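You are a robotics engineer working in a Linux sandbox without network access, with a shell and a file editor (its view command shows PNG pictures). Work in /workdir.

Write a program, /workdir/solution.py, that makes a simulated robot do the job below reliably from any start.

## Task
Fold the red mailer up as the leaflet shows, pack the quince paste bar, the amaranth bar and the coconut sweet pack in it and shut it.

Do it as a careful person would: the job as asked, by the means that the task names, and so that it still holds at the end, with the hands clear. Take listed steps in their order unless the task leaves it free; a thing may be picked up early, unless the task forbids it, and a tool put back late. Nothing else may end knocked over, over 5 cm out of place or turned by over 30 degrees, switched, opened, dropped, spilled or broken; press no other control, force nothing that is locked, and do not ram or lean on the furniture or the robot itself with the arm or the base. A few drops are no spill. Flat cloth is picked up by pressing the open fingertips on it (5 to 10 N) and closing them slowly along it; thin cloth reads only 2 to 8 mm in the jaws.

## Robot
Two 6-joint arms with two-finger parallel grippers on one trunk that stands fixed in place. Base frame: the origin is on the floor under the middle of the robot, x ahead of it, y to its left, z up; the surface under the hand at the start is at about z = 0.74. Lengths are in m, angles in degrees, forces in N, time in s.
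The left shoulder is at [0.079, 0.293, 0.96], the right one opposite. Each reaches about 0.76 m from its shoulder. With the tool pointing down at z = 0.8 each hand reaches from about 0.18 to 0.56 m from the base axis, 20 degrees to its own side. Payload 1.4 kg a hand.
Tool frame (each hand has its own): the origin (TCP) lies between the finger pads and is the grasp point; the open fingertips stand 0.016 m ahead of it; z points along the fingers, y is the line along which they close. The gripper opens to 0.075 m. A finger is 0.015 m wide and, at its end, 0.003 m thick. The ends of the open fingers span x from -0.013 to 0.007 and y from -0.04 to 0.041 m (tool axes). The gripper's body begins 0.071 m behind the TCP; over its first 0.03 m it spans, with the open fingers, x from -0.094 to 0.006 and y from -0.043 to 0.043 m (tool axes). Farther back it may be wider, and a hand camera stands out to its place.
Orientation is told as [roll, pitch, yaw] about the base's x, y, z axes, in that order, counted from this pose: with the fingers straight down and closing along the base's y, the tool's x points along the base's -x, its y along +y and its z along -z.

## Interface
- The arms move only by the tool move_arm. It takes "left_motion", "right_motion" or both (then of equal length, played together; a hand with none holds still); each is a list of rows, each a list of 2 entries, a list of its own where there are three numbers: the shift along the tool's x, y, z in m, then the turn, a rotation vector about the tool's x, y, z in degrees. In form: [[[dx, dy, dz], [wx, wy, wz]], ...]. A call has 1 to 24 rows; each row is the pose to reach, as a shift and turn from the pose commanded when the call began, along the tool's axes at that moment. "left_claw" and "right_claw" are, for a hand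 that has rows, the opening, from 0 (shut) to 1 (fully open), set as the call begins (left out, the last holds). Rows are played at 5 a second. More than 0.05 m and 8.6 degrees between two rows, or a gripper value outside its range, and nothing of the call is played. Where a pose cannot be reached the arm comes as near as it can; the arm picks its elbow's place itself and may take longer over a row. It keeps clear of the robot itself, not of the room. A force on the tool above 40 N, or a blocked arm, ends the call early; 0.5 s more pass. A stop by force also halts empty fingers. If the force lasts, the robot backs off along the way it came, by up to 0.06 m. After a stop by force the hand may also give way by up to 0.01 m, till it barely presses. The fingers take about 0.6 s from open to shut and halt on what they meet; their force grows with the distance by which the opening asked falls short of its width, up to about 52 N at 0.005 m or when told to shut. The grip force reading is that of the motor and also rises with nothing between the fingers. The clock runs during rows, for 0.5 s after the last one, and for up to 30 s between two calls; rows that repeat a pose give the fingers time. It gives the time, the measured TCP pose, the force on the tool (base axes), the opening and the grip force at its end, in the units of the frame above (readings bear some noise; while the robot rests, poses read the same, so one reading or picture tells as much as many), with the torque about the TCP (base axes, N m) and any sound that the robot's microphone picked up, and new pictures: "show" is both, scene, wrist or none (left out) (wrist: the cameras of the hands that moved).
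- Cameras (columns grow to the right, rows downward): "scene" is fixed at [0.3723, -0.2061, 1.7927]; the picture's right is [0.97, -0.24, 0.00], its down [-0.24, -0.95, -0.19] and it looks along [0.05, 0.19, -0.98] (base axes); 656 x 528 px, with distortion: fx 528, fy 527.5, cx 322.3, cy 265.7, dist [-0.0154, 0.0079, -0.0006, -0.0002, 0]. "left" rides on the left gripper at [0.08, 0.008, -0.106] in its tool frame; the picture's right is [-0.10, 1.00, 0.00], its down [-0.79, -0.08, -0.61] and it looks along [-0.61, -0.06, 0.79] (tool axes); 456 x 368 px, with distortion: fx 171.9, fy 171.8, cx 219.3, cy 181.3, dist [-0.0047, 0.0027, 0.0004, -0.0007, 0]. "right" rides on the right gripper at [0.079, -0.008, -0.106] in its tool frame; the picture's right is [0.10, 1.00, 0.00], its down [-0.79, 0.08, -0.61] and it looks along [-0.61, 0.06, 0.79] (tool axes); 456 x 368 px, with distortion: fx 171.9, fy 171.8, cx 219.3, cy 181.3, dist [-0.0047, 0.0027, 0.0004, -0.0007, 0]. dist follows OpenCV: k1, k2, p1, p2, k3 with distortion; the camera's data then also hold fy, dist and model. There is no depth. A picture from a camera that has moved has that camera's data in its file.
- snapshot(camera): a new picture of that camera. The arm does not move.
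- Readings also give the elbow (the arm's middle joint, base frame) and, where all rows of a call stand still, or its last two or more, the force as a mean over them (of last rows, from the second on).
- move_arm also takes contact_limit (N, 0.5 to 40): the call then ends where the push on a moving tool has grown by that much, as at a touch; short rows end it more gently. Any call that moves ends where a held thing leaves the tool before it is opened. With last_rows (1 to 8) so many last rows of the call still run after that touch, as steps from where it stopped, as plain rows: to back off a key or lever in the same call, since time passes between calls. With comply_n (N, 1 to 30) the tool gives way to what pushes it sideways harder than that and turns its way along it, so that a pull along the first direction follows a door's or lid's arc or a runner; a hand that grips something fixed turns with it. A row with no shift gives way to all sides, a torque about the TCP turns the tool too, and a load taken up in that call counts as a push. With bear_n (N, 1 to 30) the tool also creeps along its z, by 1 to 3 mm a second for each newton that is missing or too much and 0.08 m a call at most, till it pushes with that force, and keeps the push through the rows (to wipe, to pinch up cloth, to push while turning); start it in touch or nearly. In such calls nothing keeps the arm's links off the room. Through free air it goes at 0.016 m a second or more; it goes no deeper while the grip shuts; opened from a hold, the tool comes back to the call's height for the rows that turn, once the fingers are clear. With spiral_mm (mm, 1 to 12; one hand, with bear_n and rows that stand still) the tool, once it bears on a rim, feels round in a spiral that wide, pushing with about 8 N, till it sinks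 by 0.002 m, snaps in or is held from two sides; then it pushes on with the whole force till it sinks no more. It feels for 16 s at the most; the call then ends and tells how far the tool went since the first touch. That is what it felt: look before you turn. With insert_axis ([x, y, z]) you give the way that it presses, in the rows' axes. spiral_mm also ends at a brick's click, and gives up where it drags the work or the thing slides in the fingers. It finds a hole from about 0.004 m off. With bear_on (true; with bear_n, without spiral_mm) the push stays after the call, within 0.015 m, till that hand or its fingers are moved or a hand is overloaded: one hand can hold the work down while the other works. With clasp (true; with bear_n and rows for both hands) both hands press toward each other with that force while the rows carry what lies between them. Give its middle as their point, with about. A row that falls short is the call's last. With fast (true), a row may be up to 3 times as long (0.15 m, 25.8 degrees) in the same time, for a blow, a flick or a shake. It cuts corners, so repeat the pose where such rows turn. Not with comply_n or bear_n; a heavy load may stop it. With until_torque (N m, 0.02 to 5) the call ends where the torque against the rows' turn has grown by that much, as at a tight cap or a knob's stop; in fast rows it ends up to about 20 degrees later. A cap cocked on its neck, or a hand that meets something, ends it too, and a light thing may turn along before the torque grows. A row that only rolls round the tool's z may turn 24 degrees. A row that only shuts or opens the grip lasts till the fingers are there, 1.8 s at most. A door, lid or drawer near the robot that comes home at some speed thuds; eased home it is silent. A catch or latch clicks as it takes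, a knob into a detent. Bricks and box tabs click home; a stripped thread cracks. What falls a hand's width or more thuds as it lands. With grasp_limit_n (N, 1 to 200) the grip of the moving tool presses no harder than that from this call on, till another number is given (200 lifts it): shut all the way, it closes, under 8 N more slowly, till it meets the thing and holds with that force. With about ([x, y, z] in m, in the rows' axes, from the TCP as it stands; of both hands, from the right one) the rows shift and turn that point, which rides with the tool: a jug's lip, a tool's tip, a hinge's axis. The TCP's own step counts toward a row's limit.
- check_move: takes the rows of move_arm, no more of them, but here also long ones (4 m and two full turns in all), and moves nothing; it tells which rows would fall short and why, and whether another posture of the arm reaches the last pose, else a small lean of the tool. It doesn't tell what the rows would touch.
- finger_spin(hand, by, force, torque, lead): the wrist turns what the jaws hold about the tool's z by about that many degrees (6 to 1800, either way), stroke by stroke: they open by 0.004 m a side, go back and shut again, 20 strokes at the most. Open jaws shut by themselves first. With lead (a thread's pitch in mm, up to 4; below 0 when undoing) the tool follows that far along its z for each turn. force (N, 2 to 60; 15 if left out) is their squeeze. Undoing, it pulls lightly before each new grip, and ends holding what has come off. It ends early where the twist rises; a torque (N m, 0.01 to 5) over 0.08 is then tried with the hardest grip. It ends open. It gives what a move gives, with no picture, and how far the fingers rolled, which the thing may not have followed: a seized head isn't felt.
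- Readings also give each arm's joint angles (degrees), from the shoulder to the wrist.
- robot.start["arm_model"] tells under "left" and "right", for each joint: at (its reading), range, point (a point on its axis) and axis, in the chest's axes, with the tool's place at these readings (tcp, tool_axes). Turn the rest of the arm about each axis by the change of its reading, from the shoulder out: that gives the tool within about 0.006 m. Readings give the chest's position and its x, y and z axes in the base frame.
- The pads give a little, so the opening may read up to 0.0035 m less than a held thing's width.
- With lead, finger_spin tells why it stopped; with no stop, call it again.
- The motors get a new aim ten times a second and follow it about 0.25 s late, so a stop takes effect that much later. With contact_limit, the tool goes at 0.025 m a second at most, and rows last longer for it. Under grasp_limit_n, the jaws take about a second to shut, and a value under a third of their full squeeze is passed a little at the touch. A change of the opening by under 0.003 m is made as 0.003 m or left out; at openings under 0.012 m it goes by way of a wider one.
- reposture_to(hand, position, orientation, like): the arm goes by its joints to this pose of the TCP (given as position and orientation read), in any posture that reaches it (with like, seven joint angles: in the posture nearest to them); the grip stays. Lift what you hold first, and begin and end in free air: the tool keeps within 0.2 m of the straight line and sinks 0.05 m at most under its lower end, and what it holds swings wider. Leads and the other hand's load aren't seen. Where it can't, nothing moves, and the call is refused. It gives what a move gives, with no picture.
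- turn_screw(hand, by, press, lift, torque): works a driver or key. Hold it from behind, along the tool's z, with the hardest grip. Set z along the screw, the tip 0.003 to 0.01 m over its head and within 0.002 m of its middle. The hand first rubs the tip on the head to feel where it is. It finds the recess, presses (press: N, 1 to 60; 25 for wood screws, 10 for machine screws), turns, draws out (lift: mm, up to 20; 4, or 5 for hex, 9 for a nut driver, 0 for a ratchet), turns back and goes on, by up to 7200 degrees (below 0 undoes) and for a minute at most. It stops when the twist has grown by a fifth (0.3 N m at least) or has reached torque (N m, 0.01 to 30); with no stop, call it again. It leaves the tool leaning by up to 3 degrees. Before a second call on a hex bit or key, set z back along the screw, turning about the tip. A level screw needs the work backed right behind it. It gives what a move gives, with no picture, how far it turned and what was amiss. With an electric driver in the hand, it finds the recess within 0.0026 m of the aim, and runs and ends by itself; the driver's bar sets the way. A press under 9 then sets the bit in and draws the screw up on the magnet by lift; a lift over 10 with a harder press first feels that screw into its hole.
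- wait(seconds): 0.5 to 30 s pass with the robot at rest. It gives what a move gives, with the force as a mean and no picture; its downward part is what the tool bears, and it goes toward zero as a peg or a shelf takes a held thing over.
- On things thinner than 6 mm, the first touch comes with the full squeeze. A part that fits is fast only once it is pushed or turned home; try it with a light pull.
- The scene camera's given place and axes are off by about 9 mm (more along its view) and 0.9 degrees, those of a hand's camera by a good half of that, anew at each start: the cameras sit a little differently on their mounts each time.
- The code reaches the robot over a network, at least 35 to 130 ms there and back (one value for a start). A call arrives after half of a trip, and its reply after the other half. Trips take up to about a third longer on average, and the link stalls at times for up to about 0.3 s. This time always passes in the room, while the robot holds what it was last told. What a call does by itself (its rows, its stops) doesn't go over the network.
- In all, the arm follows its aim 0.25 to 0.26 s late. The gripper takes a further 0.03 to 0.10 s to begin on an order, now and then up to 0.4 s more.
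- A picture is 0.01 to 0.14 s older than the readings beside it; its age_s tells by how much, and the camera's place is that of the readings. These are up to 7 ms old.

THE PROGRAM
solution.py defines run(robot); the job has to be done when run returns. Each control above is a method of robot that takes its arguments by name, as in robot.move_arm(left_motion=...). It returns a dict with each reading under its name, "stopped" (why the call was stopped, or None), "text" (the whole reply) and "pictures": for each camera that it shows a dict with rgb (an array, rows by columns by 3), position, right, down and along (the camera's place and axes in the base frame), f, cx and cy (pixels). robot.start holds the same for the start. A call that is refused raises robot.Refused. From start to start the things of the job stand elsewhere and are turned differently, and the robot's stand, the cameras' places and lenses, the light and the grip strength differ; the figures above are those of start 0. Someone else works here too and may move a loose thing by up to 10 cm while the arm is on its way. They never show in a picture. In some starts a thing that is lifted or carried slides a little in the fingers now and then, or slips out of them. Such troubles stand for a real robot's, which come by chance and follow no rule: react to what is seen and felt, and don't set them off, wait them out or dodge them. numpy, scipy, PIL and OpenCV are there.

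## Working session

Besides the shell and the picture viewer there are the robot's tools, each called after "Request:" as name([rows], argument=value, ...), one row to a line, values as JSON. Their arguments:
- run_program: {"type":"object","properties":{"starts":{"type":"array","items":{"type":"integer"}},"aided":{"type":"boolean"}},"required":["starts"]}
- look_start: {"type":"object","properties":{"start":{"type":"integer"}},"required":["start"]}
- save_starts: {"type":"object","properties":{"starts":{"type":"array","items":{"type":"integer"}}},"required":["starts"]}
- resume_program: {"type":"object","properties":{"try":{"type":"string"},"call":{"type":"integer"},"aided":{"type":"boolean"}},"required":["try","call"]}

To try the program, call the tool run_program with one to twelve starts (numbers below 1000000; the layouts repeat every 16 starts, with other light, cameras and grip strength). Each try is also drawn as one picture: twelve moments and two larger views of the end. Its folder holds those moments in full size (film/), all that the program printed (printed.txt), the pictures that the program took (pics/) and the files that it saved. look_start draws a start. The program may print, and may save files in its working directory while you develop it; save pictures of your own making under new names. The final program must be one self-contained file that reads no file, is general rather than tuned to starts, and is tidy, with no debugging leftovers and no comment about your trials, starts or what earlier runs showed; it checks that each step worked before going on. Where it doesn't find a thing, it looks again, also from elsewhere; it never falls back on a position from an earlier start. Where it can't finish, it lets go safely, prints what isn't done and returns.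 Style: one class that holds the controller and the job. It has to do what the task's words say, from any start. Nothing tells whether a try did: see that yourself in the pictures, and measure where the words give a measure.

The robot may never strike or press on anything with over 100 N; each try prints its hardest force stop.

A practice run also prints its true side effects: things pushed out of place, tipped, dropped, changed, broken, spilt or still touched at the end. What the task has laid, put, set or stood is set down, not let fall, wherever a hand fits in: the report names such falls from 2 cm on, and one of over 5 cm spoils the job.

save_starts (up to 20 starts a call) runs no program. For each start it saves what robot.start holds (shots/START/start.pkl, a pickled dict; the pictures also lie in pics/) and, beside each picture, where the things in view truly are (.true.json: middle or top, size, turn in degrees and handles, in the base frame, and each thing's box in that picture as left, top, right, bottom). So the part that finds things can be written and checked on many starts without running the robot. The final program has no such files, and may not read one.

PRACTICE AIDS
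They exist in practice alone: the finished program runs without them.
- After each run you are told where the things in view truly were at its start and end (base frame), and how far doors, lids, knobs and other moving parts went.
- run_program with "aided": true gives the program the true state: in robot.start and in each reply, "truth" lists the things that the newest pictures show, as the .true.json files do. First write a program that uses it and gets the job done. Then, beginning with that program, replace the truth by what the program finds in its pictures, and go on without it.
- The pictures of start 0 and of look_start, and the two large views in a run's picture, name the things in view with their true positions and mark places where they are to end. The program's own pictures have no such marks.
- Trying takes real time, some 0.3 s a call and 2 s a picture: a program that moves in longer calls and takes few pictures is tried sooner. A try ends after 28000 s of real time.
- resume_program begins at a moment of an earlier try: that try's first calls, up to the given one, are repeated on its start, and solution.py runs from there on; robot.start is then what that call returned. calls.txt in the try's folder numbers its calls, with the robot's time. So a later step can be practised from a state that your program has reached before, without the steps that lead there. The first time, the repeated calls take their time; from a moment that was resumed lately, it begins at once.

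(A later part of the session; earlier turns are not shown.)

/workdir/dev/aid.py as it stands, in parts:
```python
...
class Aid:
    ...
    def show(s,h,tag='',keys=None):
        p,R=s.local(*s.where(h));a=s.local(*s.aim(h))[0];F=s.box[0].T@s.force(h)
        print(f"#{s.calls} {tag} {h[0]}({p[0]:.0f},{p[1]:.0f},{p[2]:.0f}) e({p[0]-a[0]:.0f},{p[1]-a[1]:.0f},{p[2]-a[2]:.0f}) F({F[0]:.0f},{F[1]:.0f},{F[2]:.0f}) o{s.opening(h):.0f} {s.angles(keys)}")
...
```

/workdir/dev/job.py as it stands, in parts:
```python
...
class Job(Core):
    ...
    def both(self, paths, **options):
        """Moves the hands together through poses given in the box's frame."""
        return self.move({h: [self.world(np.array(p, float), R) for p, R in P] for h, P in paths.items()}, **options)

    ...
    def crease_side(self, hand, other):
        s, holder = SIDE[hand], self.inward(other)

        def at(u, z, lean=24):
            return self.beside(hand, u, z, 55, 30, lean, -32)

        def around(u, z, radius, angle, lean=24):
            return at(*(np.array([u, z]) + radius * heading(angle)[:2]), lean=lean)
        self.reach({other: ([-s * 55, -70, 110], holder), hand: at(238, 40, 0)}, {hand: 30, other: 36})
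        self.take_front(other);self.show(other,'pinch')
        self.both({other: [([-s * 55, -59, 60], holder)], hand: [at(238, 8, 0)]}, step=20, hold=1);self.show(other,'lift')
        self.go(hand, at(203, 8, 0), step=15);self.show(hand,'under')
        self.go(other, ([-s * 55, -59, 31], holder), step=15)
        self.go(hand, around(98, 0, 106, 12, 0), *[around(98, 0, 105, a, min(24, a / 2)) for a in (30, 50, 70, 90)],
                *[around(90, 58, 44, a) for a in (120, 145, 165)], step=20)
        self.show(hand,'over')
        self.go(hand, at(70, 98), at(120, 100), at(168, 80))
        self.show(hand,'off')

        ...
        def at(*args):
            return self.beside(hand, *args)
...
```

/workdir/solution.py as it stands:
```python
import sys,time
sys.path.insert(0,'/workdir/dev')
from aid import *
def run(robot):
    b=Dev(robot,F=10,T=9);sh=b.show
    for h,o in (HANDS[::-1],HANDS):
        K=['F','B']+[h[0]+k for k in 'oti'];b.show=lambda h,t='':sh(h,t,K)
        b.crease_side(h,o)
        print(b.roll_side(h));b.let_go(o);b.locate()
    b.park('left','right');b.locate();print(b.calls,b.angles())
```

```bash
cd /workdir; cat dev/sight.py; cat dev/geo.py; cat dev/chk.py
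```

```text
from core import *
from scipy.optimize import least_squares

CARD = 3.


def both_sides(half):
    return half + [(-u, v) for u, v in half[::-1] if u]


def make_panels():
    """The blank, in mm: u to the right, v toward the lid. name: (parent, point on the crease, its axis, outline)."""
    panels = {
        'base': (None, None, None, both_sides([(98.2, -59), (98.2, 59)])),
        'front': ('base', (0, -59), (-1, 0), both_sides([(0, -107.5), (5, -108.7), (9, -112), (10.3, -117), (94.8, -117), (94.8, -59)])),
        'back': ('base', (0, 59), (1, 0), both_sides([(94.8, 59), (94.8, 116.9)])),
        'lid': ('back', (0, 116.9), (1, 0), both_sides([(87, 116.9), (87, 231.6)])),
        'tuck': ('lid', (0, 231.6), (1, 0), both_sides([(83, 231.6), (83, 264), (77, 277), (63.5, 284)]))}
    ear = [(94.8, 62.5), (146, 62.5), (150, 67), (150, 99.5), (125, 113.5), (94.8, 115.3)]
    for hand, s in SIDE.items():
        for name, parent, outline in (
                ('front ear', 'front', [(u, -v) for u, v in ear[:1] + ear[:0:-1]]),
                ('back ear', 'back', ear),
                ('outer', 'base', [(98.2, -60.5), (156.3, -60.5), (156.3, 60.5), (98.2, 60.5)]),
                ('top', hand + ' outer', [(156.3, -57), (163, -57), (163, 57), (156.3, 57)]),
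                ('inner', hand + ' top', [(163, -56.7), (219.5, -53.5), (219.5, 53.5), (163, 56.7)]),
                ('wing', 'lid', [(87, 120), (97, 121), (110, 129.8), (122.3, 144.2), (132, 158.7), (136.3, 172), (136.3, 208), (87, 225)])):
            panels[f'{hand} {name}'] = (parent, (s * outline[0][0], 0), (0, -s), [(s * u, v) for u, v in outline][::s])
    return panels


PANELS = make_panels()
NAMES = list(PANELS)


def panel_frames(angles, box):
    """Where each panel's flat coordinates (u, v, 0 in the middle of the card) lie in the table frame."""
    frames = {'base': (box[0], box[1] + box[0] @ UP * CARD / 2)}
    for name, (parent, point, axis, _) in list(PANELS.items())[1:]:
        R, c, (Rp, tp) = spin(angles.get(name, 0.) * np.array([*axis, 0.])), np.array([*point, 0.]), frames[parent]
        frames[name] = (Rp @ R, tp + Rp @ (c - R @ c))
    return frames


def survey_blank():
    """A map of the panels (two cells a mm), points along their edges, and which creases carry which panel."""
    chart, rims = np.full((840, 920), -1, np.int8), []
    for k, (_, _, _, outline) in enumerate(PANELS.values()):
        O = np.array(outline, float)
        chart[cv2.fillPoly(np.zeros(chart.shape, np.uint8), [np.int32((O + (230, 125)) * 2)], 1) > 0] = k
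        for a, b in zip(O, np.roll(O, -1, 0)):
            length = np.linalg.norm(b - a)
            n, along = max(1, int(length / 6)), (b - a) / length
            rims += [(k, *(a + along * (1.5 + (i + .5) / n * (length - 3))), 0, *along, 0) for i in range(n) if length > 7]
    rims = np.array(rims)
    beyond = np.int32((rims[:, 1:3] + rims[:, [5, 4]] * (1, -1) + (230, 125)) * 2)
    carries = np.eye(len(NAMES), dtype=bool)
    for k, name in enumerate(NAMES[1:], 1):
        carries[:, k] |= carries[:, NAMES.index(PANELS[name][0])]
    return chart, rims[:, 0].astype(int), rims[:, 1:4], rims[:, 4:], chart[beyond[:, 1], beyond[:, 0]] < 0, carries


CHART, RIM_PANEL, RIM_POINT, RIM_ALONG, RIM_CUT, CARRIES = survey_blank()


def project(view, points):
    X = (points - view['t']) @ view['R']
    z = np.maximum(X[..., 2], 5.)
    x, y = X[..., 0] / z, X[..., 1] / z
    k1, k2, p1, p2, _ = view['dist']
    r2 = np.minimum(x * x + y * y, 4)
    gain = 1 + k1 * r2 + k2 * r2 * r2
    return np.stack([view['f'] * (x * gain + 2 * p1 * x * y + p2 * (r2 + 2 * x * x)) + view['cx'],
                     view['fy'] * (y * gain + p1 * (r2 + 2 * y * y) + 2 * p2 * x * y) + view['cy']], -1)


def sample(image, pixels):
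    pixels = np.clip(pixels, -99, 9999).astype(np.float32)
    return cv2.remap(image, pixels[..., 0], pixels[..., 1], cv2.INTER_LINEAR)


def is_card(rgb):
    r, g, b = np.moveaxis(rgb, -1, 0)
    return (g < .5 * r) & (g - b < .2 * (r - b)) & (r > 25)


def is_wood(rgb):
    r, g, b = np.moveaxis(rgb, -1, 0)
    return (g > .57 * r) & (g < .88 * r) & (g - b > .16 * r) & (b > .22 * r) & (r > 25)


def unit(vectors):
    return vectors / (np.linalg.norm(vectors, axis=-1, keepdims=True) + 1e-9)


def make_view(picture, R, t):
    image = cv2.GaussianBlur(picture['rgb'].astype(np.float32), (0, 0), .6)
    view = {'f': picture['f'], 'fy': picture['fy'], 'cx': picture['cx'] - .5, 'cy': picture['cy'] - .5, 'dist': picture['dist']}
    return dict(view, image=image, R=R, t=t, vote=is_card(image).astype(np.float32) - is_wood(image))


def told_pose(picture):
    U, _, V = np.linalg.svd(np.array([picture['right'], picture['down'], picture['along']]).T)
    return U @ V, np.array(picture['position']) * 1000 - TABLE * UP


def first_hit(frames, eye, points):
    """The first panel on the sight line through each point (-1: none), and how far along it lies (1: at the point)."""
    which, depth = np.full(len(points), -1), np.full(len(points), np.inf)
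    for k, (R, t) in enumerate(frames.values()):
        o, d = (eye - t) @ R, (points - eye) @ R
        s = -o[2] / (d[:, 2] + 1e-9)
        cell = np.clip((o[:2] + d[:, :2] * s[:, None] + (230, 125)) * 2, 0, (919, 839)).astype(int)
        hit = (CHART[cell[:, 1], cell[:, 0]] == k) & (s > 0) & (s < depth)
        which[hit], depth[hit] = k, s[hit]
    return which, depth


def match_edges(view, frames, reach):
    """Seeks the mailer's edges within `reach` pixels of where the model has them.
    Gives the points, their panels, the directions searched and the offsets found (nan: no such edge there)."""
    Rs, ts = (np.array(x)[RIM_PANEL] for x in zip(*frames.values()))
    P, along = np.einsum('nij,nj->ni', Rs, RIM_POINT) + ts, np.einsum('nij,nj->ni', Rs, RIM_ALONG)
    ray = P - view['t']
    far = np.linalg.norm(ray, axis=1)
    out = unit(np.cross(ray, along))
    out *= np.sign((out * np.cross(along, Rs[:, :, 2])).sum(1))[:, None]
    rim = P + Rs[:, :, 2] * np.sign((out * Rs[:, :, 2]).sum(1))[:, None] * CARD / 2
    aside = out * (1 + 2.5 * far / view['f'])[:, None]
    inner, inner_depth = first_hit(frames, view['t'], P - aside)
    outer, outer_depth = first_hit(frames, view['t'], rim + aside)
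    seen = (inner >= 0) & ((1 - inner_depth) * far < 6) & (ray @ view['R'][:, 2] > .45 * far) & (far > 60)
    skyline = outer < 0
    seen &= skyline | (RIM_CUT & (inner == RIM_PANEL) & ((outer_depth - 1) * far > 12))
    P, along, out, skyline, panel = np.where(skyline[:, None], rim, P)[seen], along[seen], out[seen], skyline[seen], RIM_PANEL[seen]
    if not len(P):
        return P, panel, P[:, :2], P[:, 0], skyline
    at = project(view, P)
    normal = unit(project(view, P + along) - at)[:, ::-1] * (1, -1)
    normal *= np.sign((normal * (project(view, P + out) - at)).sum(1))[:, None]
    steps = np.arange(-reach - 3, reach + 3.1, .5)
    rgb = sample(view['image'], at[:, None] + normal[:, None] * steps[:, None])
    card, wood, i = is_card(rgb), is_wood(rgb), np.arange(6, len(steps) - 6)
    tint = rgb[..., 1] - .53 * rgb[..., 0]
    crossing = (tint[:, i] < 0) & (tint[:, i + 1] >= 0) & card[:, i - 5] & wood[:, i + 4] & wood[:, i + 6]
    change = np.abs(np.diff(np.log(rgb[..., :2] + 8), axis=1)).sum(2)
    change = cv2.GaussianBlur(change, (9, 1), 2)
    ridge = (change[:, i] > .035) & (change[:, i] >= change[:, i - 1]) & (change[:, i] > change[:, i + 1]) & card[:, i - 6] & card[:, i + 6]
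    offsets = steps[i] + np.where(skyline[:, None], .3 + .5 * tint[:, i] / (tint[:, i] - tint[:, i + 1] - 1e-6), .25)
    cost = np.where(np.where(skyline[:, None], crossing, ridge), np.abs(offsets), np.inf)
    best = cost.argmin(1)
    offset = np.where(np.isfinite(cost.min(1)), offsets[np.arange(len(P)), best], np.nan)
    clear = (card | wood)[:, len(steps) // 2 + np.array([-6, 6])].all(1) | np.isfinite(offset)
    return P[clear], panel[clear], normal[clear], offset[clear], skyline[clear]


def pixel_rates(view, P, normal):
    """How the points' pictures move along the normals, per mm of their own movement."""
    at = project(view, P)
    return np.stack([((project(view, P + d * .1) - at) * normal).sum(1) * 10 for d in np.eye(3)], 1)


def twist_rates(rates, P, centre):
    return np.hstack([rates, np.radians(np.cross(P - centre, rates))])


def fit_model(views, angles, box, box_slack, angle_slack, view_slack, reaches=(12, 9, 6, 4, 3, 2.5, 2.5)):
    """Fits the box's pose, the creases named in angle_slack and the cameras' poses to the pictures.
    A slack is how far (mm, degrees) a figure is likely to be off. The views are moved in place."""
    angles, creases = dict(angles), list(angle_slack)
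    slack = np.maximum(np.concatenate([box_slack, [angle_slack[c] for c in creases], *view_slack]), 1e-3)
    total, first_view = np.zeros(len(slack)), 6 + len(creases)
    for reach in reaches:
        frames = panel_frames(angles, box)
        H, g, found = np.diag(slack ** -2.), -total / slack ** 2, []
        for n, view in enumerate(views):
            P, panel, normal, offset, skyline = match_edges(view, frames, reach)
            found.append(np.c_[panel, np.abs(offset) < 1.5])
            good = np.isfinite(offset)
            P, panel, offset, rates = P[good], panel[good], offset[good], pixel_rates(view, P[good], normal[good])
            J = np.zeros((len(P), len(slack)))
            J[:, :6] = twist_rates(rates, P, box[1])
            J[:, first_view + 6 * n:first_view + 6 * n + 6] = -twist_rates(rates, P, view['t'])
            for k, name in enumerate(creases, 6):
                (R, t), (_, point, axis, _) = frames[name], PANELS[name]
                J[:, k] = CARRIES[NAMES.index(name), panel] * (twist_rates(rates, P, R @ [*point, 0] + t)[:, 3:] @ R @ [*axis, 0])
            weight = np.where(skyline[good], 1., .3) / (1 + (offset / max(.7, reach / 4)) ** 2)
            H += J.T @ (J * weight[:, None])
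            g += J.T @ (weight * offset)
        step = np.linalg.solve(H, g)
        total += step
        box = (spin(step[3:6]) @ box[0], box[1] + step[:3])
        for name, change in zip(creases, step[6:]):
            angles[name] = angles.get(name, 0.) + change
        for view, change in zip(views, step[first_view:].reshape(-1, 6)):
            view['R'], view['t'] = spin(change[3:]) @ view['R'], view['t'] + change[:3]
    return {'angles': angles, 'box': box, 'found': np.vstack(found), 'spread': np.linalg.inv(H)}


def silhouette(view, frames, scale=.5):
    mask = np.zeros(np.int32(np.array(view['vote'].shape) * scale), np.uint8)
    for name, (R, t) in frames.items():
        corners = np.array(PANELS[name][3]) @ R.T[:2] + t
        if ((corners - view['t']) @ view['R'][:, 2]).min() > 10:
            cv2.fillPoly(mask, [np.int32(np.clip((project(view, corners) + .5) * scale - .5, -3e3, 3e3) * 16)], 1, shift=4)
    return mask


def overlap(view, frames):
    """Card pixels less table pixels within the model's outline."""
    mask = silhouette(view, frames)
    if 'small' not in view:
        view['small'] = cv2.resize(view['vote'], mask.shape[::-1], interpolation=cv2.INTER_AREA)
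    return view['small'][mask > 0].sum()


def top_view(view, image, height=0., cell=4.):
    """The picture laid on a level plane: rows along x from 0, columns along y from -700."""
    x, y = np.meshgrid(np.arange(0, 900, cell), np.arange(-700, 700, cell), indexing='ij')
    points = np.stack([x, y, np.full(x.shape, height)], -1)
    return sample(image, np.where(((points - view['t']) @ view['R'][:, 2] > 5)[..., None], project(view, points), -99))


def find_blank(views):
    """The flat blank's pose, by laying its outline on the pictures every way; and the share of it that is seen."""
    votes, best = np.clip(sum(top_view(v, v['vote']) for v in views), -1, 1), (-np.inf,)
    votes = np.pad(votes, 75)
    for yaw in range(0, 360, 4):
        stamp = np.zeros((151, 151), np.uint8)
        for _, _, _, outline in PANELS.values():
            cv2.fillPoly(stamp, [np.int32((np.array(outline) @ rot('z', yaw)[:2, :2].T / 4 + 75)[:, ::-1] * 16)], 1, shift=4)
        stamp = 2. * stamp - cv2.dilate(stamp, np.ones((9, 9)))
        _, score, _, (j, i) = cv2.minMaxLoc(cv2.matchTemplate(votes, np.float32(stamp), cv2.TM_CCORR))
        if score > best[0]:
            best = score, (rot('z', yaw), np.array([4. * i, 4. * j - 700, 0])), score / np.abs(stamp).sum()
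    return best[1:]


def aim_view(view, frames):
    """Turns a camera, whose direction may be some degrees off, till the model covers the card in its picture."""
    for step in (6, 3, 3, 1.5):
        turns = [view['R'] @ spin(step * (np.array(k) - (2, 2, 1))) for k in np.ndindex(5, 5, 3)]
        overlap(view, frames)
        view['R'] = max(turns, key=lambda R: overlap(dict(view, R=R), frames))
"""Articulated mailer + gripper models, clearance and a painter's viewer (box frame, mm)."""
import numpy as np,cv2
from k2 import *
def _sym(h): return h+[(-u,v) for u,v in h[::-1] if u]
# name: (parent, point on hinge, axis, outline)
PAN={'base':(None,None,None,_sym([(98.2,-59),(98.2,59)])),
 'F':('base',(0,-59),(-1,0),_sym([(0,-107.5),(5,-108.7),(9,-112),(10.3,-117),(96,-117),(96,-59)])),
 'B':('base',(0,59),(1,0),_sym([(96,59),(96,116.9)])),
 'L':('B',(0,116.9),(1,0),_sym([(88.3,116.9),(88.3,231.6)])),
 'T':('L',(0,231.6),(1,0),_sym([(83.5,231.6),(83.5,264.5),(82,272),(77.6,278.6),(71,283),(63.5,284.5)]))}
for k,s in (('r',1),('l',-1)):
    m=lambda P:[(s*u,v) for u,v in P][::s]
    ear=[(94.8,62.5),(146,62.5),(150,67),(150,99.5),(125,113.5),(94.8,115.3)]
    PAN[k+'fe']=('F',(s*94.8,0),(0,-s),m([(u,-v) for u,v in ear][::-1]))
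    PAN[k+'be']=('B',(s*94.8,0),(0,-s),m(ear))
    PAN[k+'o']=('base',(s*98.2,0),(0,-s),m([(98.2,-60.5),(156.3,-60.5),(156.3,60.5),(98.2,60.5)]))
    PAN[k+'t']=(k+'o',(s*156.3,0),(0,-s),m([(156.3,-57),(163,-57),(163,57),(156.3,57)]))
    PAN[k+'i']=(k+'t',(s*163,0),(0,-s),m([(163,-56.7),(219.5,-53.5),(219.5,53.5),(163,56.7)]))
    PAN[k+'w']=('L',(s*87,0),(0,-s),m([(87,120),(97,122),(110,131),(122,145),(132,159),(137,172),(137,208),(87,225)]))
def frames(A):
    T={'base':(np.eye(3),np.zeros(3))}
    for n,(par,pt,ax,_) in PAN.items():
        if par:
            R=cv2.Rodrigues(np.radians(A.get(n,0.))*np.array([*ax,0.]))[0];c=np.array([*pt,1.5]);Rp,tp=T[par]
            T[n]=(Rp@R,tp+Rp@(c-R@c))
    return T
def pt(A,n,u,v,z=1.5):
    R,t=frames(A)[n];return R@[u,v,z]+t
def hand_pts(h,op):
    """surface points in the tool frame, origin at the fingertips' middle; op: opening in mm"""
    P=[];L=[]
    for s in (1,-1):
        for d in np.r_[0:30:3,30:88:6]:
            th=np.interp(d,[0,25,45,68,87],[3,7,16,28,28]);x0=max(-94,np.interp(d,[0,69],[-6,-94]))
            for x in np.linspace(x0,7,max(2,int((7-x0)/6))):
                for y in (op/2,min(op/2+th,max(48,op/2+3))): P.append((x,s*y,-d));L.append('fin%+d'%s)
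    for d in (87,100,117,140):
        for x in np.linspace(-94,6,11):
            for y in np.linspace(-48,48,11):
                if d==87 or abs(y)>47 or x<-93 or x>5: P.append((x,y,-d));L.append('body')
    for d in range(150,230,15):
        for a in np.arange(0,6.28,.4): P.append((-44+35*np.cos(a),35*np.sin(a),-d));L.append('wrist')
    c=np.array([80,8 if h=='left' else -8,-122.])
    for d in np.array(np.meshgrid(*[[-13,0,13]]*3)).reshape(3,-1).T: P.append(c+d);L.append('cam')
    for k in np.linspace(0,1,9): P.append(c*k+(1-k)*np.array([0,0,-140]));L.append('cam')
    return np.array(P,float),np.array(L)
def clear(A,h,p,R,op,other=None):
    """least distance of the hand from each panel and the table"""
    P,L=hand_pts(h,op);W=P@R.T+p;out={}
    i=W[:,2].argmin();out['table']=(W[i,2],L[i])
    for n,(Rn,tn) in frames(A).items():
        Q=(W-tn)@Rn;O=np.array(PAN[n][3],float);a=O;b=np.roll(O,-1,0);e=b-a
        w=Q[:,None,:2]-a;t=np.clip((w*e).sum(2)/(e*e).sum(1),0,1);d=np.linalg.norm(w-t[...,None]*e,axis=2).min(1)
        ins=(((a[:,1]>Q[:,1:2])!=(b[:,1]>Q[:,1:2]))&(w[...,0]<e[:,0]*w[...,1]/(e[:,1]+1e-9))).sum(1)%2==1
        D=np.hypot(np.where(ins,0,d),Q[:,2]-1.5)-1.5;i=D.argmin();out[n]=(D[i],L[i])
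    if other is not None:
        P2,L2=hand_pts(other[0],other[3]);W2=P2@other[2].T+other[1]
        from scipy.spatial import cKDTree
        d,j=cKDTree(W2).query(W);i=d.argmin();out['hand']=(d[i],L[i]+'/'+L2[j[i]])
    return out
def near(A,h,p,R,op,other=None,lim=12):
    return ' '.join(f"{k}:{d:.0f}({l})" for k,(d,l) in clear(A,h,np.array(p,float),R,op,other).items() if d<(lim if k!='hand' else 60))
def hand_faces(h,op):
    from scipy.spatial import ConvexHull
    P,L=hand_pts(h,op);F=[]
    for l in ('fin+1','fin-1','body','wrist','cam'):
        Q=P[L==l]
        if l=='cam': Q=Q[:27]
        F+=[Q[s] for s in ConvexHull(Q,qhull_options='Qt').simplices]
    return F
def view(A,hands,az=-60,el=25,size=(420,340),sc=.85,c=(0,20,90),box=None,txt=''):
    """orthographic z-buffered view; hands: (h,p,R,op)"""
    d=-(Rz(az)@Ry(-el)@[1,0,0]);r=Rz(az)@[0,1,0];dn=np.cross(d,r);M=np.array([r,dn,d])
    im=np.full((size[1],size[0],3),235,np.uint8);zb=np.full(im.shape[:2],1e9);yy,xx=np.mgrid[:size[1],:size[0]]
    def draw(W,col,edge):
        X=(W-c)@M.T*sc+[size[0]/2,size[1]/2,0];n=sum(np.cross(X[i]-X[0],X[i+1]-X[0]) for i in range(1,len(X)-1));n=n/(np.linalg.norm(n)+1e-9)
        m=np.zeros(im.shape[:2],np.uint8);q=[(X[:,:2]*16).astype(np.int32)];cv2.fillPoly(m,q,1,shift=4)
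        if edge: cv2.polylines(m,q,True,2,1,shift=4)
        z=np.clip(X[0,2]-(n[0]*(xx-X[0,0])+n[1]*(yy-X[0,1]))/(n[2] if abs(n[2])>1e-3 else 1e-3),X[:,2].min(),X[:,2].max());k=(m>0)&(z<zb)
        im[k]=np.array(col)*(.55+.45*abs(n@[.3,.5,.81]));im[k&(m==2)]=0;zb[k]=z[k]
    draw(np.array([[-300,-170,-.5],[300,-170,-.5],[300,330,-.5],[-300,330,-.5]]),(170,210,235),1)
    Rb,tb=box or (np.eye(3),np.zeros(3))
    for n,(R,t) in frames(A).items():
        O=np.array(PAN[n][3],float);draw((np.c_[O,O[:,0]*0+1.5]@R.T+t)@Rb.T+tb,(70,70,240),1)
    for h,p,R,op in hands:
        for f in hand_faces(h,op): draw(f@R.T+p,(150,200,120) if h=='left' else (220,160,120),0)
    cv2.putText(im,txt,(4,14),0,.45,(0,0,0),1)
    return im
def sheet(ims,fn,cols=3):
    ims=ims+[ims[0]*0]*(-len(ims)%cols)
    cv2.imwrite(fn,np.vstack([np.hstack(ims[i:i+cols]) for i in range(0,len(ims),cols)]))
"""clearance of hands+forearms from the mailer, table, trunk, each other (box frame)"""
from core import *
import geo
from scipy.spatial import cKDTree
def ring(a,b,r,n=5):
    d=(b-a)/np.linalg.norm(b-a);e=np.cross(d,[.3,.5,.81]);e/=np.linalg.norm(e);f=np.cross(d,e)
    return [a+(b-a)*k+r*(e*np.cos(t)+f*np.sin(t)) for k in np.linspace(0,1,n) for t in np.arange(0,6.28,.6)]
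_H={}
def body(h,p,R,op,box):
    pw,Rw=box[0]@p+box[1],box[0]@R
    q,room=inverse(h,pw,Rw);M=MIRROR if h=='left' else np.eye(3)
    turn=rot('z',q[0]);sh=np.array([60,-300,220.])
    el=sh+turn@([20,0,0]+rot('y',q[1])@[0,0,264]);j4=el+turn@rot('y',q[1]+q[2]-90)@[245,0,60]
    j5=j4+turn@rot('y',q[1]+q[2]+q[3]-180)@[0,0,-74]
    arm=np.array(ring(j5,j4,35,4)+ring(j4,el,35,14))@M
    if (h,op) not in _H: _H[h,op]=geo.hand_pts(h,op)
    P,L=_H[h,op]
    return np.vstack([P@R.T+p,(arm-box[1])@box[0]]),np.r_[L,['arm']*len(arm)],q,room
def gaps(A,h,p,R,op,box,other=None,skip=(),tipfree=12):
    p=np.array(p,float);W,L,q,room=body(h,p,R,op,box);out={}
    far=((p-W)@R[:,2]>tipfree)|(L=='arm')|(L=='cam');Wf,Lf=W[far],L[far]
    i=Wf[:,2].argmin();out['table']=(Wf[i,2],Lf[i])
    X=W@box[0].T+box[1];d=np.hypot(np.maximum(X[:,0]-150,0),np.maximum(abs(X[:,2]-150)-30,0))+np.maximum(abs(X[:,1])-400,0);i=d.argmin();out['trunk']=(d[i],L[i])
    for n,(Rn,tn) in geo.frames(A).items():
        if n in skip: continue
        Q=(Wf-tn)@Rn;k=np.where(abs(Q[:,2]-1.5)<45)[0]
        if not len(k): continue
        Q=Q[k];O=np.array(geo.PAN[n][3],float);a=O;b=np.roll(O,-1,0);e=b-a
        w=Q[:,None,:2]-a;t=np.clip((w*e).sum(2)/(e*e).sum(1),0,1);d=np.linalg.norm(w-t[...,None]*e,axis=2).min(1)
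        ins=(((a[:,1]>Q[:,1:2])!=(b[:,1]>Q[:,1:2]))&(w[...,0]<e[:,0]*w[...,1]/(e[:,1]+1e-9))).sum(1)%2==1
        D=np.hypot(np.where(ins,0,d),Q[:,2]-1.5)-1.5;i=D.argmin();out[n]=(D[i],Lf[k[i]])
    if other is not None:
        W2,L2,_,_=body(other[0],np.array(other[1],float),other[2],other[3],box)
        d,j=cKDTree(W2).query(W);i=d.argmin();out['hand']=(d[i],L[i]+'/'+L2[j[i]])
    out['room']=(room,str(q.round().astype(int)))
    return out
def txt(g,lim=15): return ' '.join(f"{k}:{d:.0f}({l})" for k,(d,l) in g.items() if d<(lim if k not in('hand','trunk') else 40))
def BOX(x,y,yaw): return rot('z',yaw),np.array([x,y,0.])
```

```bash
cd /workdir; cat runs/050_start12/printed.txt | cut -c1-170 | tail -50; echo ------; cat runs/052_start12/printed.txt | cut -c1-170; ls runs/050_start12; ls runs/052_start12
```

```text
#9 back r(69,22,27) e(1,-3,-0) F(1,-2,1) o0 B=89 F=74 L=-12 lbe=-44 rbe=130 |0,-0,0 r-0,-0,-0
box 381,-5 yaw -90.4
#20 back l(-68,22,27) e(0,-2,0) F(-1,-2,1) o0 B=89 F=74 L=-13 lbe=132 rbe=72 |-1,0,0 r-0,0,0
box 381,-4 yaw -90.2
24 B=89 F=74 L=-14 T=11 lbe=73 lfe=75 rbe=72 rfe=74 |0,0,0 r-0,-0,-0
#28 pinch l(-53,-58,37) e(2,1,2) F(-0,-2,1) o3 B=87 F=89 rbe=72 rfe=74 ri=0 ro=0 rt=0 |1,3,0 r-0,0,-0
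#29 lift l(-53,-60,59) e(2,-1,-1) F(-0,-0,-1) o3 B=87 F=80 rbe=72 rfe=74 ri=0 ro=0 rt=0 |-1,-1,11 r-10,0,-0
#30 under r(197,-38,20) e(3,-2,-1) F(1,0,-2) o30 B=87 F=80 rbe=72 rfe=74 ri=0 ro=2 rt=1 |-2,-1,11 r-9,1,-0
#32 up r(92,-11,117) e(2,-1,0) F(0,-2,0) o30 B=87 F=87 rbe=87 rfe=88 ri=7 ro=80 rt=22 |2,12,1 r-0,-0,1
#33 over r(39,-9,82) e(1,1,4) F(1,1,2) o30 B=81 F=87 rbe=94 rfe=90 ri=16 ro=90 rt=70 |2,11,1 r0,-0,1
#34 off r(161,-11,93) e(2,-1,1) F(-0,-3,1) o30 B=81 F=87 rbe=77 rfe=83 ri=3 ro=44 rt=33 |2,11,1 r0,-0,1
#36 backed r(93,-9,87) e(4,1,2) F(9,-2,3) o75 B=81 F=87 rbe=91 rfe=91 ri=2 ro=90 rt=33 |1,12,0 r0,0,1
#37 rolled r(74,-8,51) e(1,2,3) F(2,-2,2) o52 B=82 F=87 rbe=94 rfe=90 ri=29 ro=90 rt=78 |0,12,0 r0,-0,1
#38 down r(80,-7,39) e(1,3,4) F(-0,-0,4) o40 B=83 F=87 rbe=94 rfe=90 ri=46 ro=90 rt=82 |0,12,0 r0,-0,1
#39 down r(89,-8,26) e(2,2,4) F(-1,1,4) o24 B=84 F=87 rbe=90 rfe=89 ri=68 ro=89 rt=91 |0,12,0 r0,0,1
#42 15N r(91,-7,24) e(-3,3,6) F(-0,-2,14) o21 B=85 F=87 rbe=90 rfe=90 ri=72 ro=90 rt=90 |0,12,0 r0,0,1
#44 52N r(96,-7,23) e(2,3,5) F(2,-4,13) o8 B=85 F=87 rbe=90 rfe=90 ri=109 ro=90 rt=71 |0,12,0 r0,0,1
#47 open r(96,-12,19) e(2,-2,1) F(-0,0,1) o50 B=85 F=87 rbe=90 rfe=90 ri=109 ro=90 rt=70 |0,12,1 r0,-0,1
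------
#4 pinch l(-53,-58,38) e(2,1,3) F(-0,-1,1) o3 B=87 F=89 ri=0 ro=0 rt=0 |1,2,0 r-0,-0,-1
#5 lift l(-54,-60,60) e(1,-1,0) F(1,1,-0) o3 B=87 F=79 ri=0 ro=0 rt=0 |-1,-2,12 r-11,0,-0
#6 under r(197,-33,20) e(3,-1,-0) F(4,2,-3) o30 B=87 F=80 ri=0 ro=2 rt=0 |-4,-2,12 r-9,1,-0
#8 over r(40,-34,83) e(2,-2,1) F(1,-2,2) o30 B=87 F=89 ri=3 ro=2 rt=3 |-1,0,1 r0,-0,-0
#9 off r(160,-33,94) e(1,-1,1) F(-1,-1,1) o30 B=87 F=90 ri=-1 ro=2 rt=27 |-1,0,1 r0,0,-0
#11 backed r(92,-16,86) e(2,-1,2) F(1,0,2) o75 B=87 F=90 ri=-1 ro=2 rt=27 |-1,0,1 r0,0,-0
#12 rolled r(74,-17,50) e(1,-2,2) F(2,-2,0) o52 B=87 F=90 ri=-1 ro=2 rt=27 |-1,1,1 r0,0,-0
#13 down r(80,-17,37) e(1,-2,2) F(-1,0,1) o40 B=87 F=90 ri=-1 ro=2 rt=27 |-1,1,1 r0,0,-0
#14 down r(88,-15,27) e(1,0,3) F(-1,-0,2) o24 B=87 F=90 ri=-1 ro=2 rt=27 |-0,1,1 r0,0,-0
#15 shut r(96,-17,24) e(2,-2,0) F(-2,2,-1) o0 B=87 F=90 ri=-1 ro=2 rt=27 |-0,1,1 r0,0,-0
#18 drag r(95,-16,19) e(0,-1,2) F(-0,-1,2) o0 B=87 F=90 ri=-1 ro=2 rt=27 |-0,1,1 r0,0,-0
#21 drag r(95,-15,19) e(0,-0,2) F(-1,-1,1) o0 B=87 F=90 ri=-1 ro=2 rt=27 |-0,1,1 r0,0,-0
#24 drag r(95,-15,19) e(0,-0,2) F(-0,1,2) o0 B=87 F=90 ri=-1 ro=2 rt=27 |-0,1,1 r0,0,-0
False
box 382,-5 yaw -90.4
#30 pinch r(56,-61,36) e(1,-2,1) F(1,-2,1) o3 B=86 F=90 li=-0 lo=0 lt=-0 |-1,-3,1 r-0,0,0
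#31 lift r(57,-61,60) e(2,-2,-0) F(0,1,-0) o3 B=86 F=78 li=-0 lo=0 lt=-0 |0,-4,12 r-12,0,0
#32 under l(-195,-33,19) e(-0,-1,-1) F(-2,1,1) o30 B=86 F=80 li=0 lo=2 lt=1 |5,-5,12 r-11,-1,0
#34 over l(-38,-35,81) e(1,-3,-0) F(-1,-1,3) o30 B=86 F=89 li=3 lo=3 lt=3 |1,-0,0 r0,0,-0
#35 off l(-158,-34,93) e(1,-2,0) F(1,1,-1) o30 B=86 F=90 li=-1 lo=3 lt=28 |1,-0,0 r0,0,-0
#37 backed l(-89,-17,85) e(0,-2,0) F(-1,-1,1) o74 B=86 F=90 li=-1 lo=3 lt=28 |1,-0,0 r0,0,-0
#38 rolled l(-72,-17,48) e(1,-2,0) F(-3,-3,1) o52 B=86 F=90 li=-1 lo=3 lt=28 |1,-0,0 r0,0,-0
#39 down l(-79,-16,35) e(0,-1,0) F(-2,-3,1) o40 B=86 F=90 li=-1 lo=3 lt=28 |1,-0,0 r0,0,-0
#40 down l(-86,-15,25) e(1,-0,1) F(1,-0,1) o24 B=86 F=90 li=-1 lo=3 lt=28 |1,-0,0 r0,0,-0
#41 shut l(-94,-17,23) e(0,-2,-1) F(2,1,-1) o0 B=86 F=90 li=-1 lo=3 lt=28 |1,-0,0 r0,0,-0
#44 drag l(-94,-16,18) e(1,-1,1) F(0,-0,1) o0 B=86 F=90 li=-1 lo=3 lt=28 |0,-0,0 r0,0,-0
#47 drag l(-94,-16,19) e(0,-1,2) F(0,-0,1) o0 B=86 F=90 li=-1 lo=3 lt=28 |0,-0,0 r0,-0,-0
#50 drag l(-94,-15,19) e(1,-0,2) F(-0,-0,2) o0 B=86 F=90 li=-1 lo=3 lt=28 |0,-0,0 r0,-0,-0
False
box 382,-5 yaw -90.5
box 382,-5 yaw -90.6
55 B=86 F=80 L=-13 T=11 lbe=73 lfe=60 li=-1 lo=3 lt=28 rbe=72 rfe=58 ri=-1 ro=2 rt=27 |0,0,0 r-0,-0,-0
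calls.txt
film
film.png
log.pkl
pics
printed.txt
sent.pkl
solution.py
views.png
calls.txt
film
film.png
log.pkl
pics
printed.txt
sent.pkl
solution.py
```

```bash
cd /workdir; cat runs/050_start12/solution.py | cut -c1-220; ls runs/052_start12/film; sed -n 120,165p runs/052_start12/calls.txt | cut -c1-120
```

```text
import sys,time
sys.path.insert(0,'/workdir/dev')
from aid import *
def run(robot):
    b=Dev(robot,F=10,T=9)
    sh=b.show;b.show=lambda h,t='':sh(h,t,['F','B','L','lbe','rbe']) if t in('back','off') else 0
    b.fold_ears('right','left');b.locate()
    b.fold_ears('left','right')
    b.park('left','right');b.locate();print(b.calls,b.angles())
    if min(b.A()[k] for k in('lfe','rfe','lbe','rbe'))<50: return
    K=['F','B','ro','rt','ri','rfe','rbe'];b.show=lambda h,t='':sh(h,t,K)
    b.crease_side('right','left')
    b.roll_side('right');b.snap('right');b.snap('left')
    b.go('right',b.beside('right',99,18,0,10),claw=0,grasp_limit_n=15,hold=5);b.show('right','15N');b.snap('left')
    b.grip('right',0,200,4);b.show('right','52N');b.snap('left');b.snap()
    b.grip('right',50,200,4);b.show('right','open');b.snap('left');b.snap()
00_155s.png
01_164s.png
02_184s.png
03_195s.png
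04_203s.png
05_215s.png
06_227s.png
07_243s.png
08_256s.png
09_270s.png
10_285s.png
11_285s.png
120 193.8 s move_arm
121 195.0 s move_arm
122 197.6 s wait
123 199.2 s move_arm
124 200.6 s move_arm
125 202.8 s move_arm
126 203.0 s snapshot
127 203.1 s snapshot
128 205.2 s move_arm
129 206.7 s move_arm
130 208.1 s move_arm
131 209.3 s move_arm
132 210.5 s move_arm
133 211.5 s move_arm
134 214.7 s move_arm
135 216.5 s move_arm
136 217.9 s move_arm
137 219.3 s move_arm
138 222.1 s move_arm
139 223.2 s move_arm
140 224.2 s move_arm
141 225.6 s move_arm
142 226.6 s move_arm
143 228.8 s move_arm
144 230.2 s move_arm
145 231.2 s move_arm
146 233.8 s move_arm
147 235.2 s move_arm
148 236.2 s move_arm
149 238.4 s move_arm
150 239.8 s move_arm
151 241.3 s move_arm
152 242.9 s move_arm
153 243.0 s snapshot
154 245.2 s move_arm
155 246.6 s move_arm
156 248.0 s move_arm
157 249.2 s move_arm
158 250.4 s move_arm
159 251.4 s move_arm
160 254.7 s move_arm
161 256.5 s move_arm
162 257.9 s move_arm
163 259.3 s move_arm
164 262.1 s move_arm
165 263.2 s move_arm
```

View /workdir/runs/052_start12/film.png

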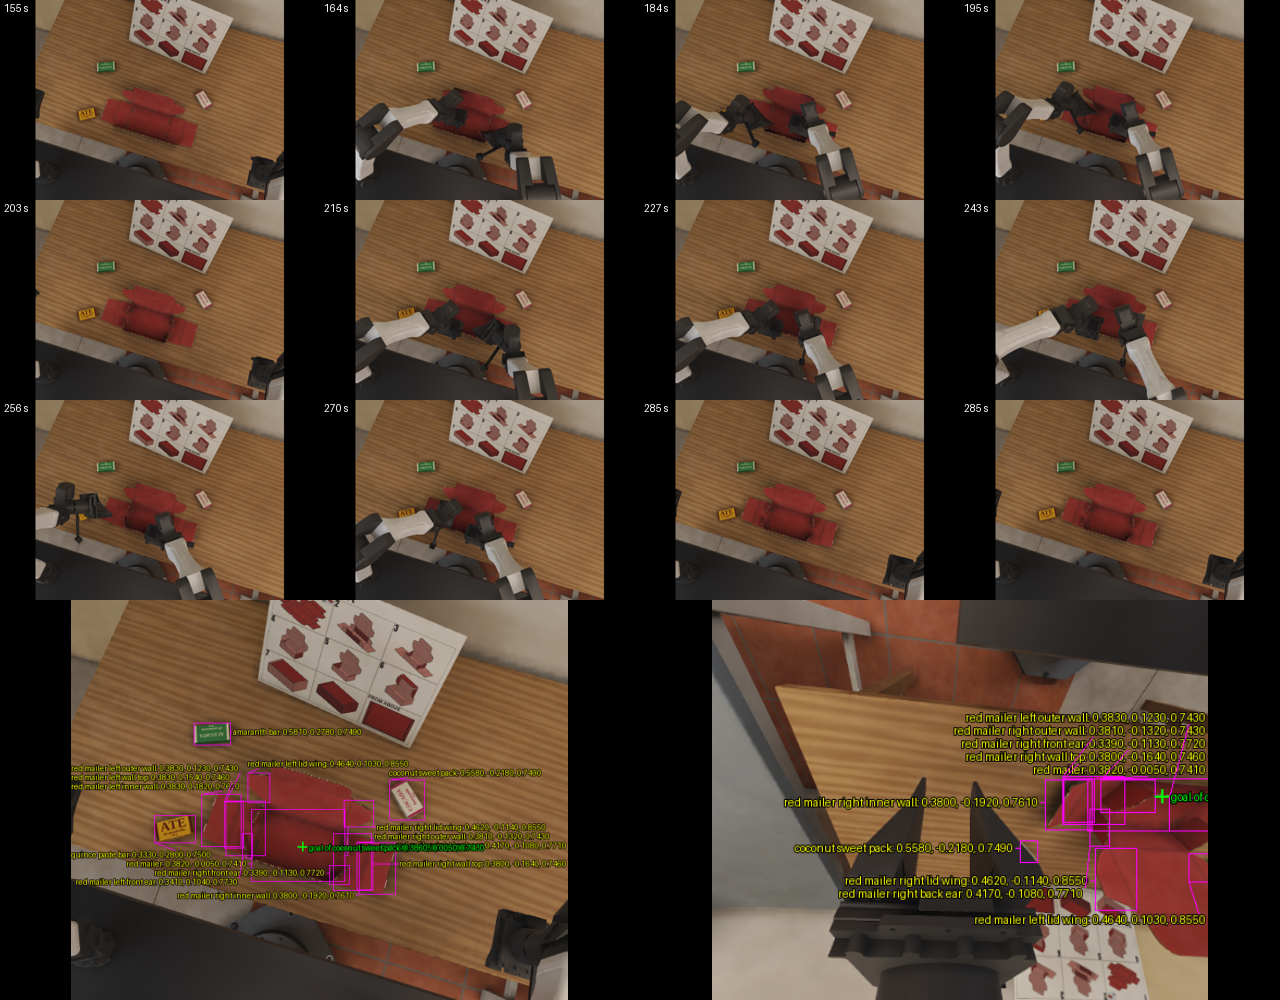

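```bash
cd /workdir; python - <<'E'
s=open('dev/job.py').read()
a=s.index("        self.both({other: [([-s * 55, -59, 60], holder)]");b=s.index("        self.show(hand,'over')")
s=s[:a]+'''        self.both({other: [([-s * 55, -55, 68], rot('x', -10) @ holder)], hand: [at(238, 8, 0)]}, step=20, hold=1);self.show(other,'lift')
        self.go(hand, at(193, 8, 0), step=15);self.show(hand,'under')
        self.go(other, ([-s * 55, -59, 32], holder), step=15);self.show(hand,'lowered')
        self.go(hand, *[around(98, 0, radius, a, min(24, a / 2)) for radius, a in ((98, 14), (101, 30), (104, 50))], step=20);self.show(hand,'half')
        self.go(hand, around(98, 0, 105, 70), around(98, 0, 105, 90), step=20);self.show(hand,'up')
        self.go(hand, *[around(90, 58, 44, a) for a in (120, 145, 165)], step=20)
'''+s[b:]
open('dev/job.py','w').write(s)
E
```

```text
(no output)
```

Request:
resume_program(try="050_start12", call=126, aided=true)

```text
start 12: the program ran to its end; ended at 280 s after 53 calls; force stops 0; side effects: none; picture: runs/053_start12/film.png
truly, at the start (base frame, m): red mailer middle [0.386, 0.015, 0.741], turned -84.0 degrees; quince paste bar middle [0.333, 0.281, 0.75], turned -149.0 degrees; red mailer inside top [0.39, 0.016, 0.743], turned -84.0 degrees; amaranth bar middle [0.581, 0.278, 0.749], turned 22.0 degrees; coconut sweet pack middle [0.531, -0.208, 0.749], turned -17.0 degrees; red mailer right front ear middle [0.314, -0.115, 0.741], turned to -0.0 degrees (shut 90.0, open 0.0); red mailer right outer wall middle [0.401, -0.112, 0.741], turned to -0.0 degrees (shut 90.0, open 0.0); red mailer right wall top middle [0.404, -0.144, 0.741], turned to 0.0 degrees (shut 90.0, open 0.0); red mailer right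 inner wall middle [0.408, -0.175, 0.741], turned to 0.0 degrees (shut 90.0, open 0.0); red mailer front wall middle [0.299, 0.005, 0.741], turned to 0.0 degrees (shut 90.0, open 0.0); red mailer right back ear middle [0.486, -0.096, 0.741], turned to 0.0 degrees (shut 90.0, open 0.0); red mailer left front ear middle [0.287, 0.126, 0.741], turned to -0.0 degrees (shut 90.0, open 0.0); red mailer left inner wall middle [0.365, 0.206, 0.741], turned to 0.0 degrees (shut 90.0, open 0.0); red mailer left wall top middle [0.369, 0.174, 0.741], turned to 0.0 degrees (shut 90.0, open 0.0); red mailer left outer wall middle [0.372, 0.142, 0.741], turned to -0.0 degrees (shut 90.0, open 0.0); red mailer back wall middle [0.474, 0.025, 0.741], turned to -0.0 degrees (shut 90.0, open 0.0)
truly, at the end (base frame, m): red mailer middle [0.39, -0.007, 0.741], turned -91.0 degrees; quince paste bar middle [0.334, 0.264, 0.75], turned -155.0 degrees; red mailer inside top [0.394, -0.007, 0.743], turned -91.0 degrees; amaranth bar middle [0.581, 0.278, 0.749], turned 22.0 degrees; coconut sweet pack middle [0.558, -0.218, 0.749], turned -44.0 degrees; red mailer right inner wall middle [0.386, -0.193, 0.765], turned to -1.0 degrees (shut 90.0, open 0.0); red mailer right wall top middle [0.387, -0.166, 0.748], turned to 28.7 degrees (shut 90.0, open 0.0); red mailer right front ear middle [0.35, -0.115, 0.77], turned to 58.5 degrees (shut 90.0, open 0.0); red mailer right outer wall middle [0.387, -0.134, 0.744], turned to 4.2 degrees (shut 90.0, open 0.0); red mailer right lid wing middle [0.465, -0.117, 0.856], turned to 0.4 degrees (shut 90.0, open 0.0); red mailer left front ear middle [0.359, 0.089, 0.77], turned to 89.5 degrees (shut 90.0, open 0.0); red mailer left wall top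 middle [0.393, 0.088, 0.8], turned to 79.6 degrees (shut 90.0, open 0.0); red mailer right back ear middle [0.423, -0.111, 0.77], turned to 72.0 degrees (shut 90.0, open 0.0); red mailer left outer wall middle [0.393, 0.091, 0.771], turned to 89.6 degrees (shut 90.0, open 0.0); red mailer left lid wing middle [0.47, 0.099, 0.856], turned to 0.1 degrees (shut 90.0, open 0.0); red mailer left inner wall middle [0.392, 0.084, 0.772], turned to 99.6 degrees (shut 90.0, open 0.0)
truly, parts that move: red mailer right front ear turns from 90 (shut) to 0 (open) degrees: -0 at the start, -0 to 91.7 on the way, 58.5 at the end; red mailer right outer wall turns from 90 (shut) to 0 (open) degrees: -0 at the start, -0 to 21.8 on the way, 4.2 at the end; red mailer right wall top turns from 90 (shut) to 0 (open) degrees: 0 at the start, 0 to 41.2 on the way, 28.7 at the end; red mailer right inner wall turns from 90 (shut) to 0 (open) degrees: 0 at the start, -1 to 12.8 on the way, -1 at the end; red mailer front wall turns from 90 (shut) to 0 (open) degrees: 0 at the start, 0 to 90.1 on the way, 88.5 at the end; red mailer right back ear turns from 90 (shut) to 0 (open) degrees: 0 at the start, 0 to 72.3 on the way, 72 at the end; red mailer left front ear turns from 90 (shut) to 0 (open) degrees: -0 at the start, -0 to 90.8 on the way, 89.5 at the end; red mailer left inner wall turns from 90 (shut) to 0 (open) degrees: 0 at the start, 0 to 110.9 on the way, 99.6 at the end
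o=22 rt=41 |2,4,2 r-0,-1,-0
#9 up r(91,-35,118) e(2,-3,1) F(1,-1,1) o30 B=86 F=88 ri=13 ro=4 rt=29 |2,4,1 r-0,-0,-0
#10 over r(40,-35,82) e(2,-3,1) F(2,-0,2) o30 B=86 F=88 ri=13 ro=4 rt=29 |2,4,1 r-0,-0,-0
#11 off r(161,-33,94) e(2,-1,1) F(0,2,-0) o30 B=86 F=88 ri=-1 ro=4 rt=29 |2,4,1 r-0,-0,-0
#13 backed r(91,-17,86) e(2,-2,1) F(2,1,4) o75 B=86 F=89 ri=-1 ro=4 rt=29 |2,4,1 r-0,-0,-0
#14 rolled r(75,-17,49) e(2,-2,1) F(2,-3,0) o52 B=86 F=89 ri=-1 ro=4 rt=29 |1,4,1 r0,0,-1
#15 down r(80,-16,37) e(1,-1,2) F(-1,-0,1) o40 B=86 F=89 ri=-1 ro=4 rt=29 |1,4,1 r0,-0,-1
#16 down r(87,-16,26) e(0,-1,2) F(-0,1,2) o24 B=86 F=89 ri=-1 ro=4 rt=29 |2,4,1 r0,-0,-1
#17 shut r(95,-17,24) e(1,-2,0) F(-2,2,-2) o0 B=86 F=89 ri=-1 ro=4 rt=29 |2,4,1 r0,-0,-1
#20 drag r(95,-16,19) e(0,-1,2) F(1,-1,1) o0 B=86 F=89 ri=-1 ro=4 rt=29 |2,4,1 r0,-0,-1
#23 drag r(95,-15,19) e(1,-0,2) F(0,-2,2) o0 B=86 F=89 ri=-1 ro=4 rt=29 |2,4,1 r0,0,-1
#26 drag r(95,-15,18) e(1,-0,1) F(-0,0,2) o0 B=86 F=89 ri=-1 ro=4 rt=29 |2,4,1 r0,0,-1
False
box 385,-7 yaw -90.9
#32 pinch r(57,-61,36) e(2,-2,1) F(1,-2,1) o3 B=85 F=90 li=0 lo=0 lt=0 |-1,-3,1 r-0,0,0
#33 lift r(56,-55,69) e(1,-0,1) F(1,-1,-2) o3 B=85 F=82 li=0 lo=0 lt=0 |-1,-5,18 r-17,0,0
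#34 under l(-184,-33,20) e(-0,-1,-1) F(-2,2,-4) o30 B=85 F=85 li=1 lo=3 lt=1 |5,-6,18 r-15,-1,-0
#35 lowered l(-184,-34,19) e(0,-2,-1) F(-2,2,-1) o30 B=84 F=90 li=4 lo=8 lt=5 |0,-1,1 r0,0,-0
#36 half l(-159,-31,90) e(-3,1,-2) F(-1,3,-4) o30 B=84 F=88 li=7 lo=40 lt=16 |-3,4,1 r-0,1,0
#37 up l(-90,-33,116) e(-0,-1,-1) F(-1,0,-2) o30 B=84 F=88 li=6 lo=84 lt=15 |-3,4,1 r-0,0,0
#38 over l(-38,-32,85) e(1,-0,3) F(-2,-2,3) o30 B=81 F=88 li=13 lo=90 lt=69 |-2,4,1 r0,0,0
#39 off l(-159,-33,93) e(1,-1,0) F(0,0,-0) o30 B=81 F=88 li=1 lo=44 lt=32 |-2,4,1 r0,0,0
#41 backed l(-91,-13,86) e(-2,2,2) F(-9,-1,0) o74 B=81 F=89 li=1 lo=90 lt=32 |0,5,0 r0,-0,-0
#42 rolled l(-71,-12,51) e(2,3,3) F(-3,-1,3) o52 B=83 F=89 li=27 lo=90 lt=79 |2,6,0 r0,-0,-1
#43 down l(-77,-12,37) e(2,3,2) F(-2,-3,4) o40 B=85 F=89 li=36 lo=90 lt=93 |2,6,0 r0,-0,-1
#44 down l(-86,-12,27) e(1,3,3) F(0,-0,4) o24 B=86 F=89 li=60 lo=89 lt=97 |2,6,0 r0,-0,-1
#45 shut l(-93,-11,27) e(1,4,3) F(-0,-0,5) o8 B=86 F=88 li=111 lo=90 lt=70 |2,6,0 r-0,-0,-1
   ># 48 heard: click, click
#48 drag l(-95,-17,26) e(-1,-2,9) F(-2,-8,28) o9 B=86 F=88 li=100 lo=90 lt=80 |0,5,0 r0,-0,-0
True
box 390,-7 yaw -91.5
box 390,-7 yaw -91.3
53 B=86 F=88 L=-13 T=11 lbe=90 lfe=90 li=100 lo=90 lt=80 rbe=72 rfe=58 ri=-1 ro=4 rt=29 |0,0,0 r0,0,-0
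```

```bash
cd /workdir; head -12 runs/053_start12/printed.txt | cut -c1-170
```

```text
#4 pinch l(-52,-58,37) e(3,1,2) F(-1,-2,3) o3 B=87 F=89 ri=0 ro=0 rt=0 |1,3,0 r-0,0,-0
#5 lift l(-54,-56,70) e(1,-1,2) F(-2,-3,1) o3 B=87 F=84 ri=0 ro=1 rt=0 |-2,-5,17 r-15,1,-0
#6 under r(188,-34,19) e(3,-2,-1) F(2,1,-1) o30 B=87 F=85 ri=1 ro=2 rt=1 |-4,-5,17 r-15,1,0
#7 lowered r(188,-34,19) e(3,-2,-1) F(1,2,-1) o30 B=87 F=90 ri=4 ro=6 rt=4 |-2,-1,1 r0,0,-1
#8 half r(161,-31,89) e(5,1,-3) F(3,3,-3) o30 B=87 F=87 ri=13 ro=22 rt=41 |2,4,2 r-0,-1,-0
#9 up r(91,-35,118) e(2,-3,1) F(1,-1,1) o30 B=86 F=88 ri=13 ro=4 rt=29 |2,4,1 r-0,-0,-0
#10 over r(40,-35,82) e(2,-3,1) F(2,-0,2) o30 B=86 F=88 ri=13 ro=4 rt=29 |2,4,1 r-0,-0,-0
#11 off r(161,-33,94) e(2,-1,1) F(0,2,-0) o30 B=86 F=88 ri=-1 ro=4 rt=29 |2,4,1 r-0,-0,-0
#13 backed r(91,-17,86) e(2,-2,1) F(2,1,4) o75 B=86 F=89 ri=-1 ro=4 rt=29 |2,4,1 r-0,-0,-0
#14 rolled r(75,-17,49) e(2,-2,1) F(2,-3,0) o52 B=86 F=89 ri=-1 ro=4 rt=29 |1,4,1 r0,0,-1
#15 down r(80,-16,37) e(1,-1,2) F(-1,-0,1) o40 B=86 F=89 ri=-1 ro=4 rt=29 |1,4,1 r0,-0,-1
#16 down r(87,-16,26) e(0,-1,2) F(-0,1,2) o24 B=86 F=89 ri=-1 ro=4 rt=29 |2,4,1 r0,-0,-1
```

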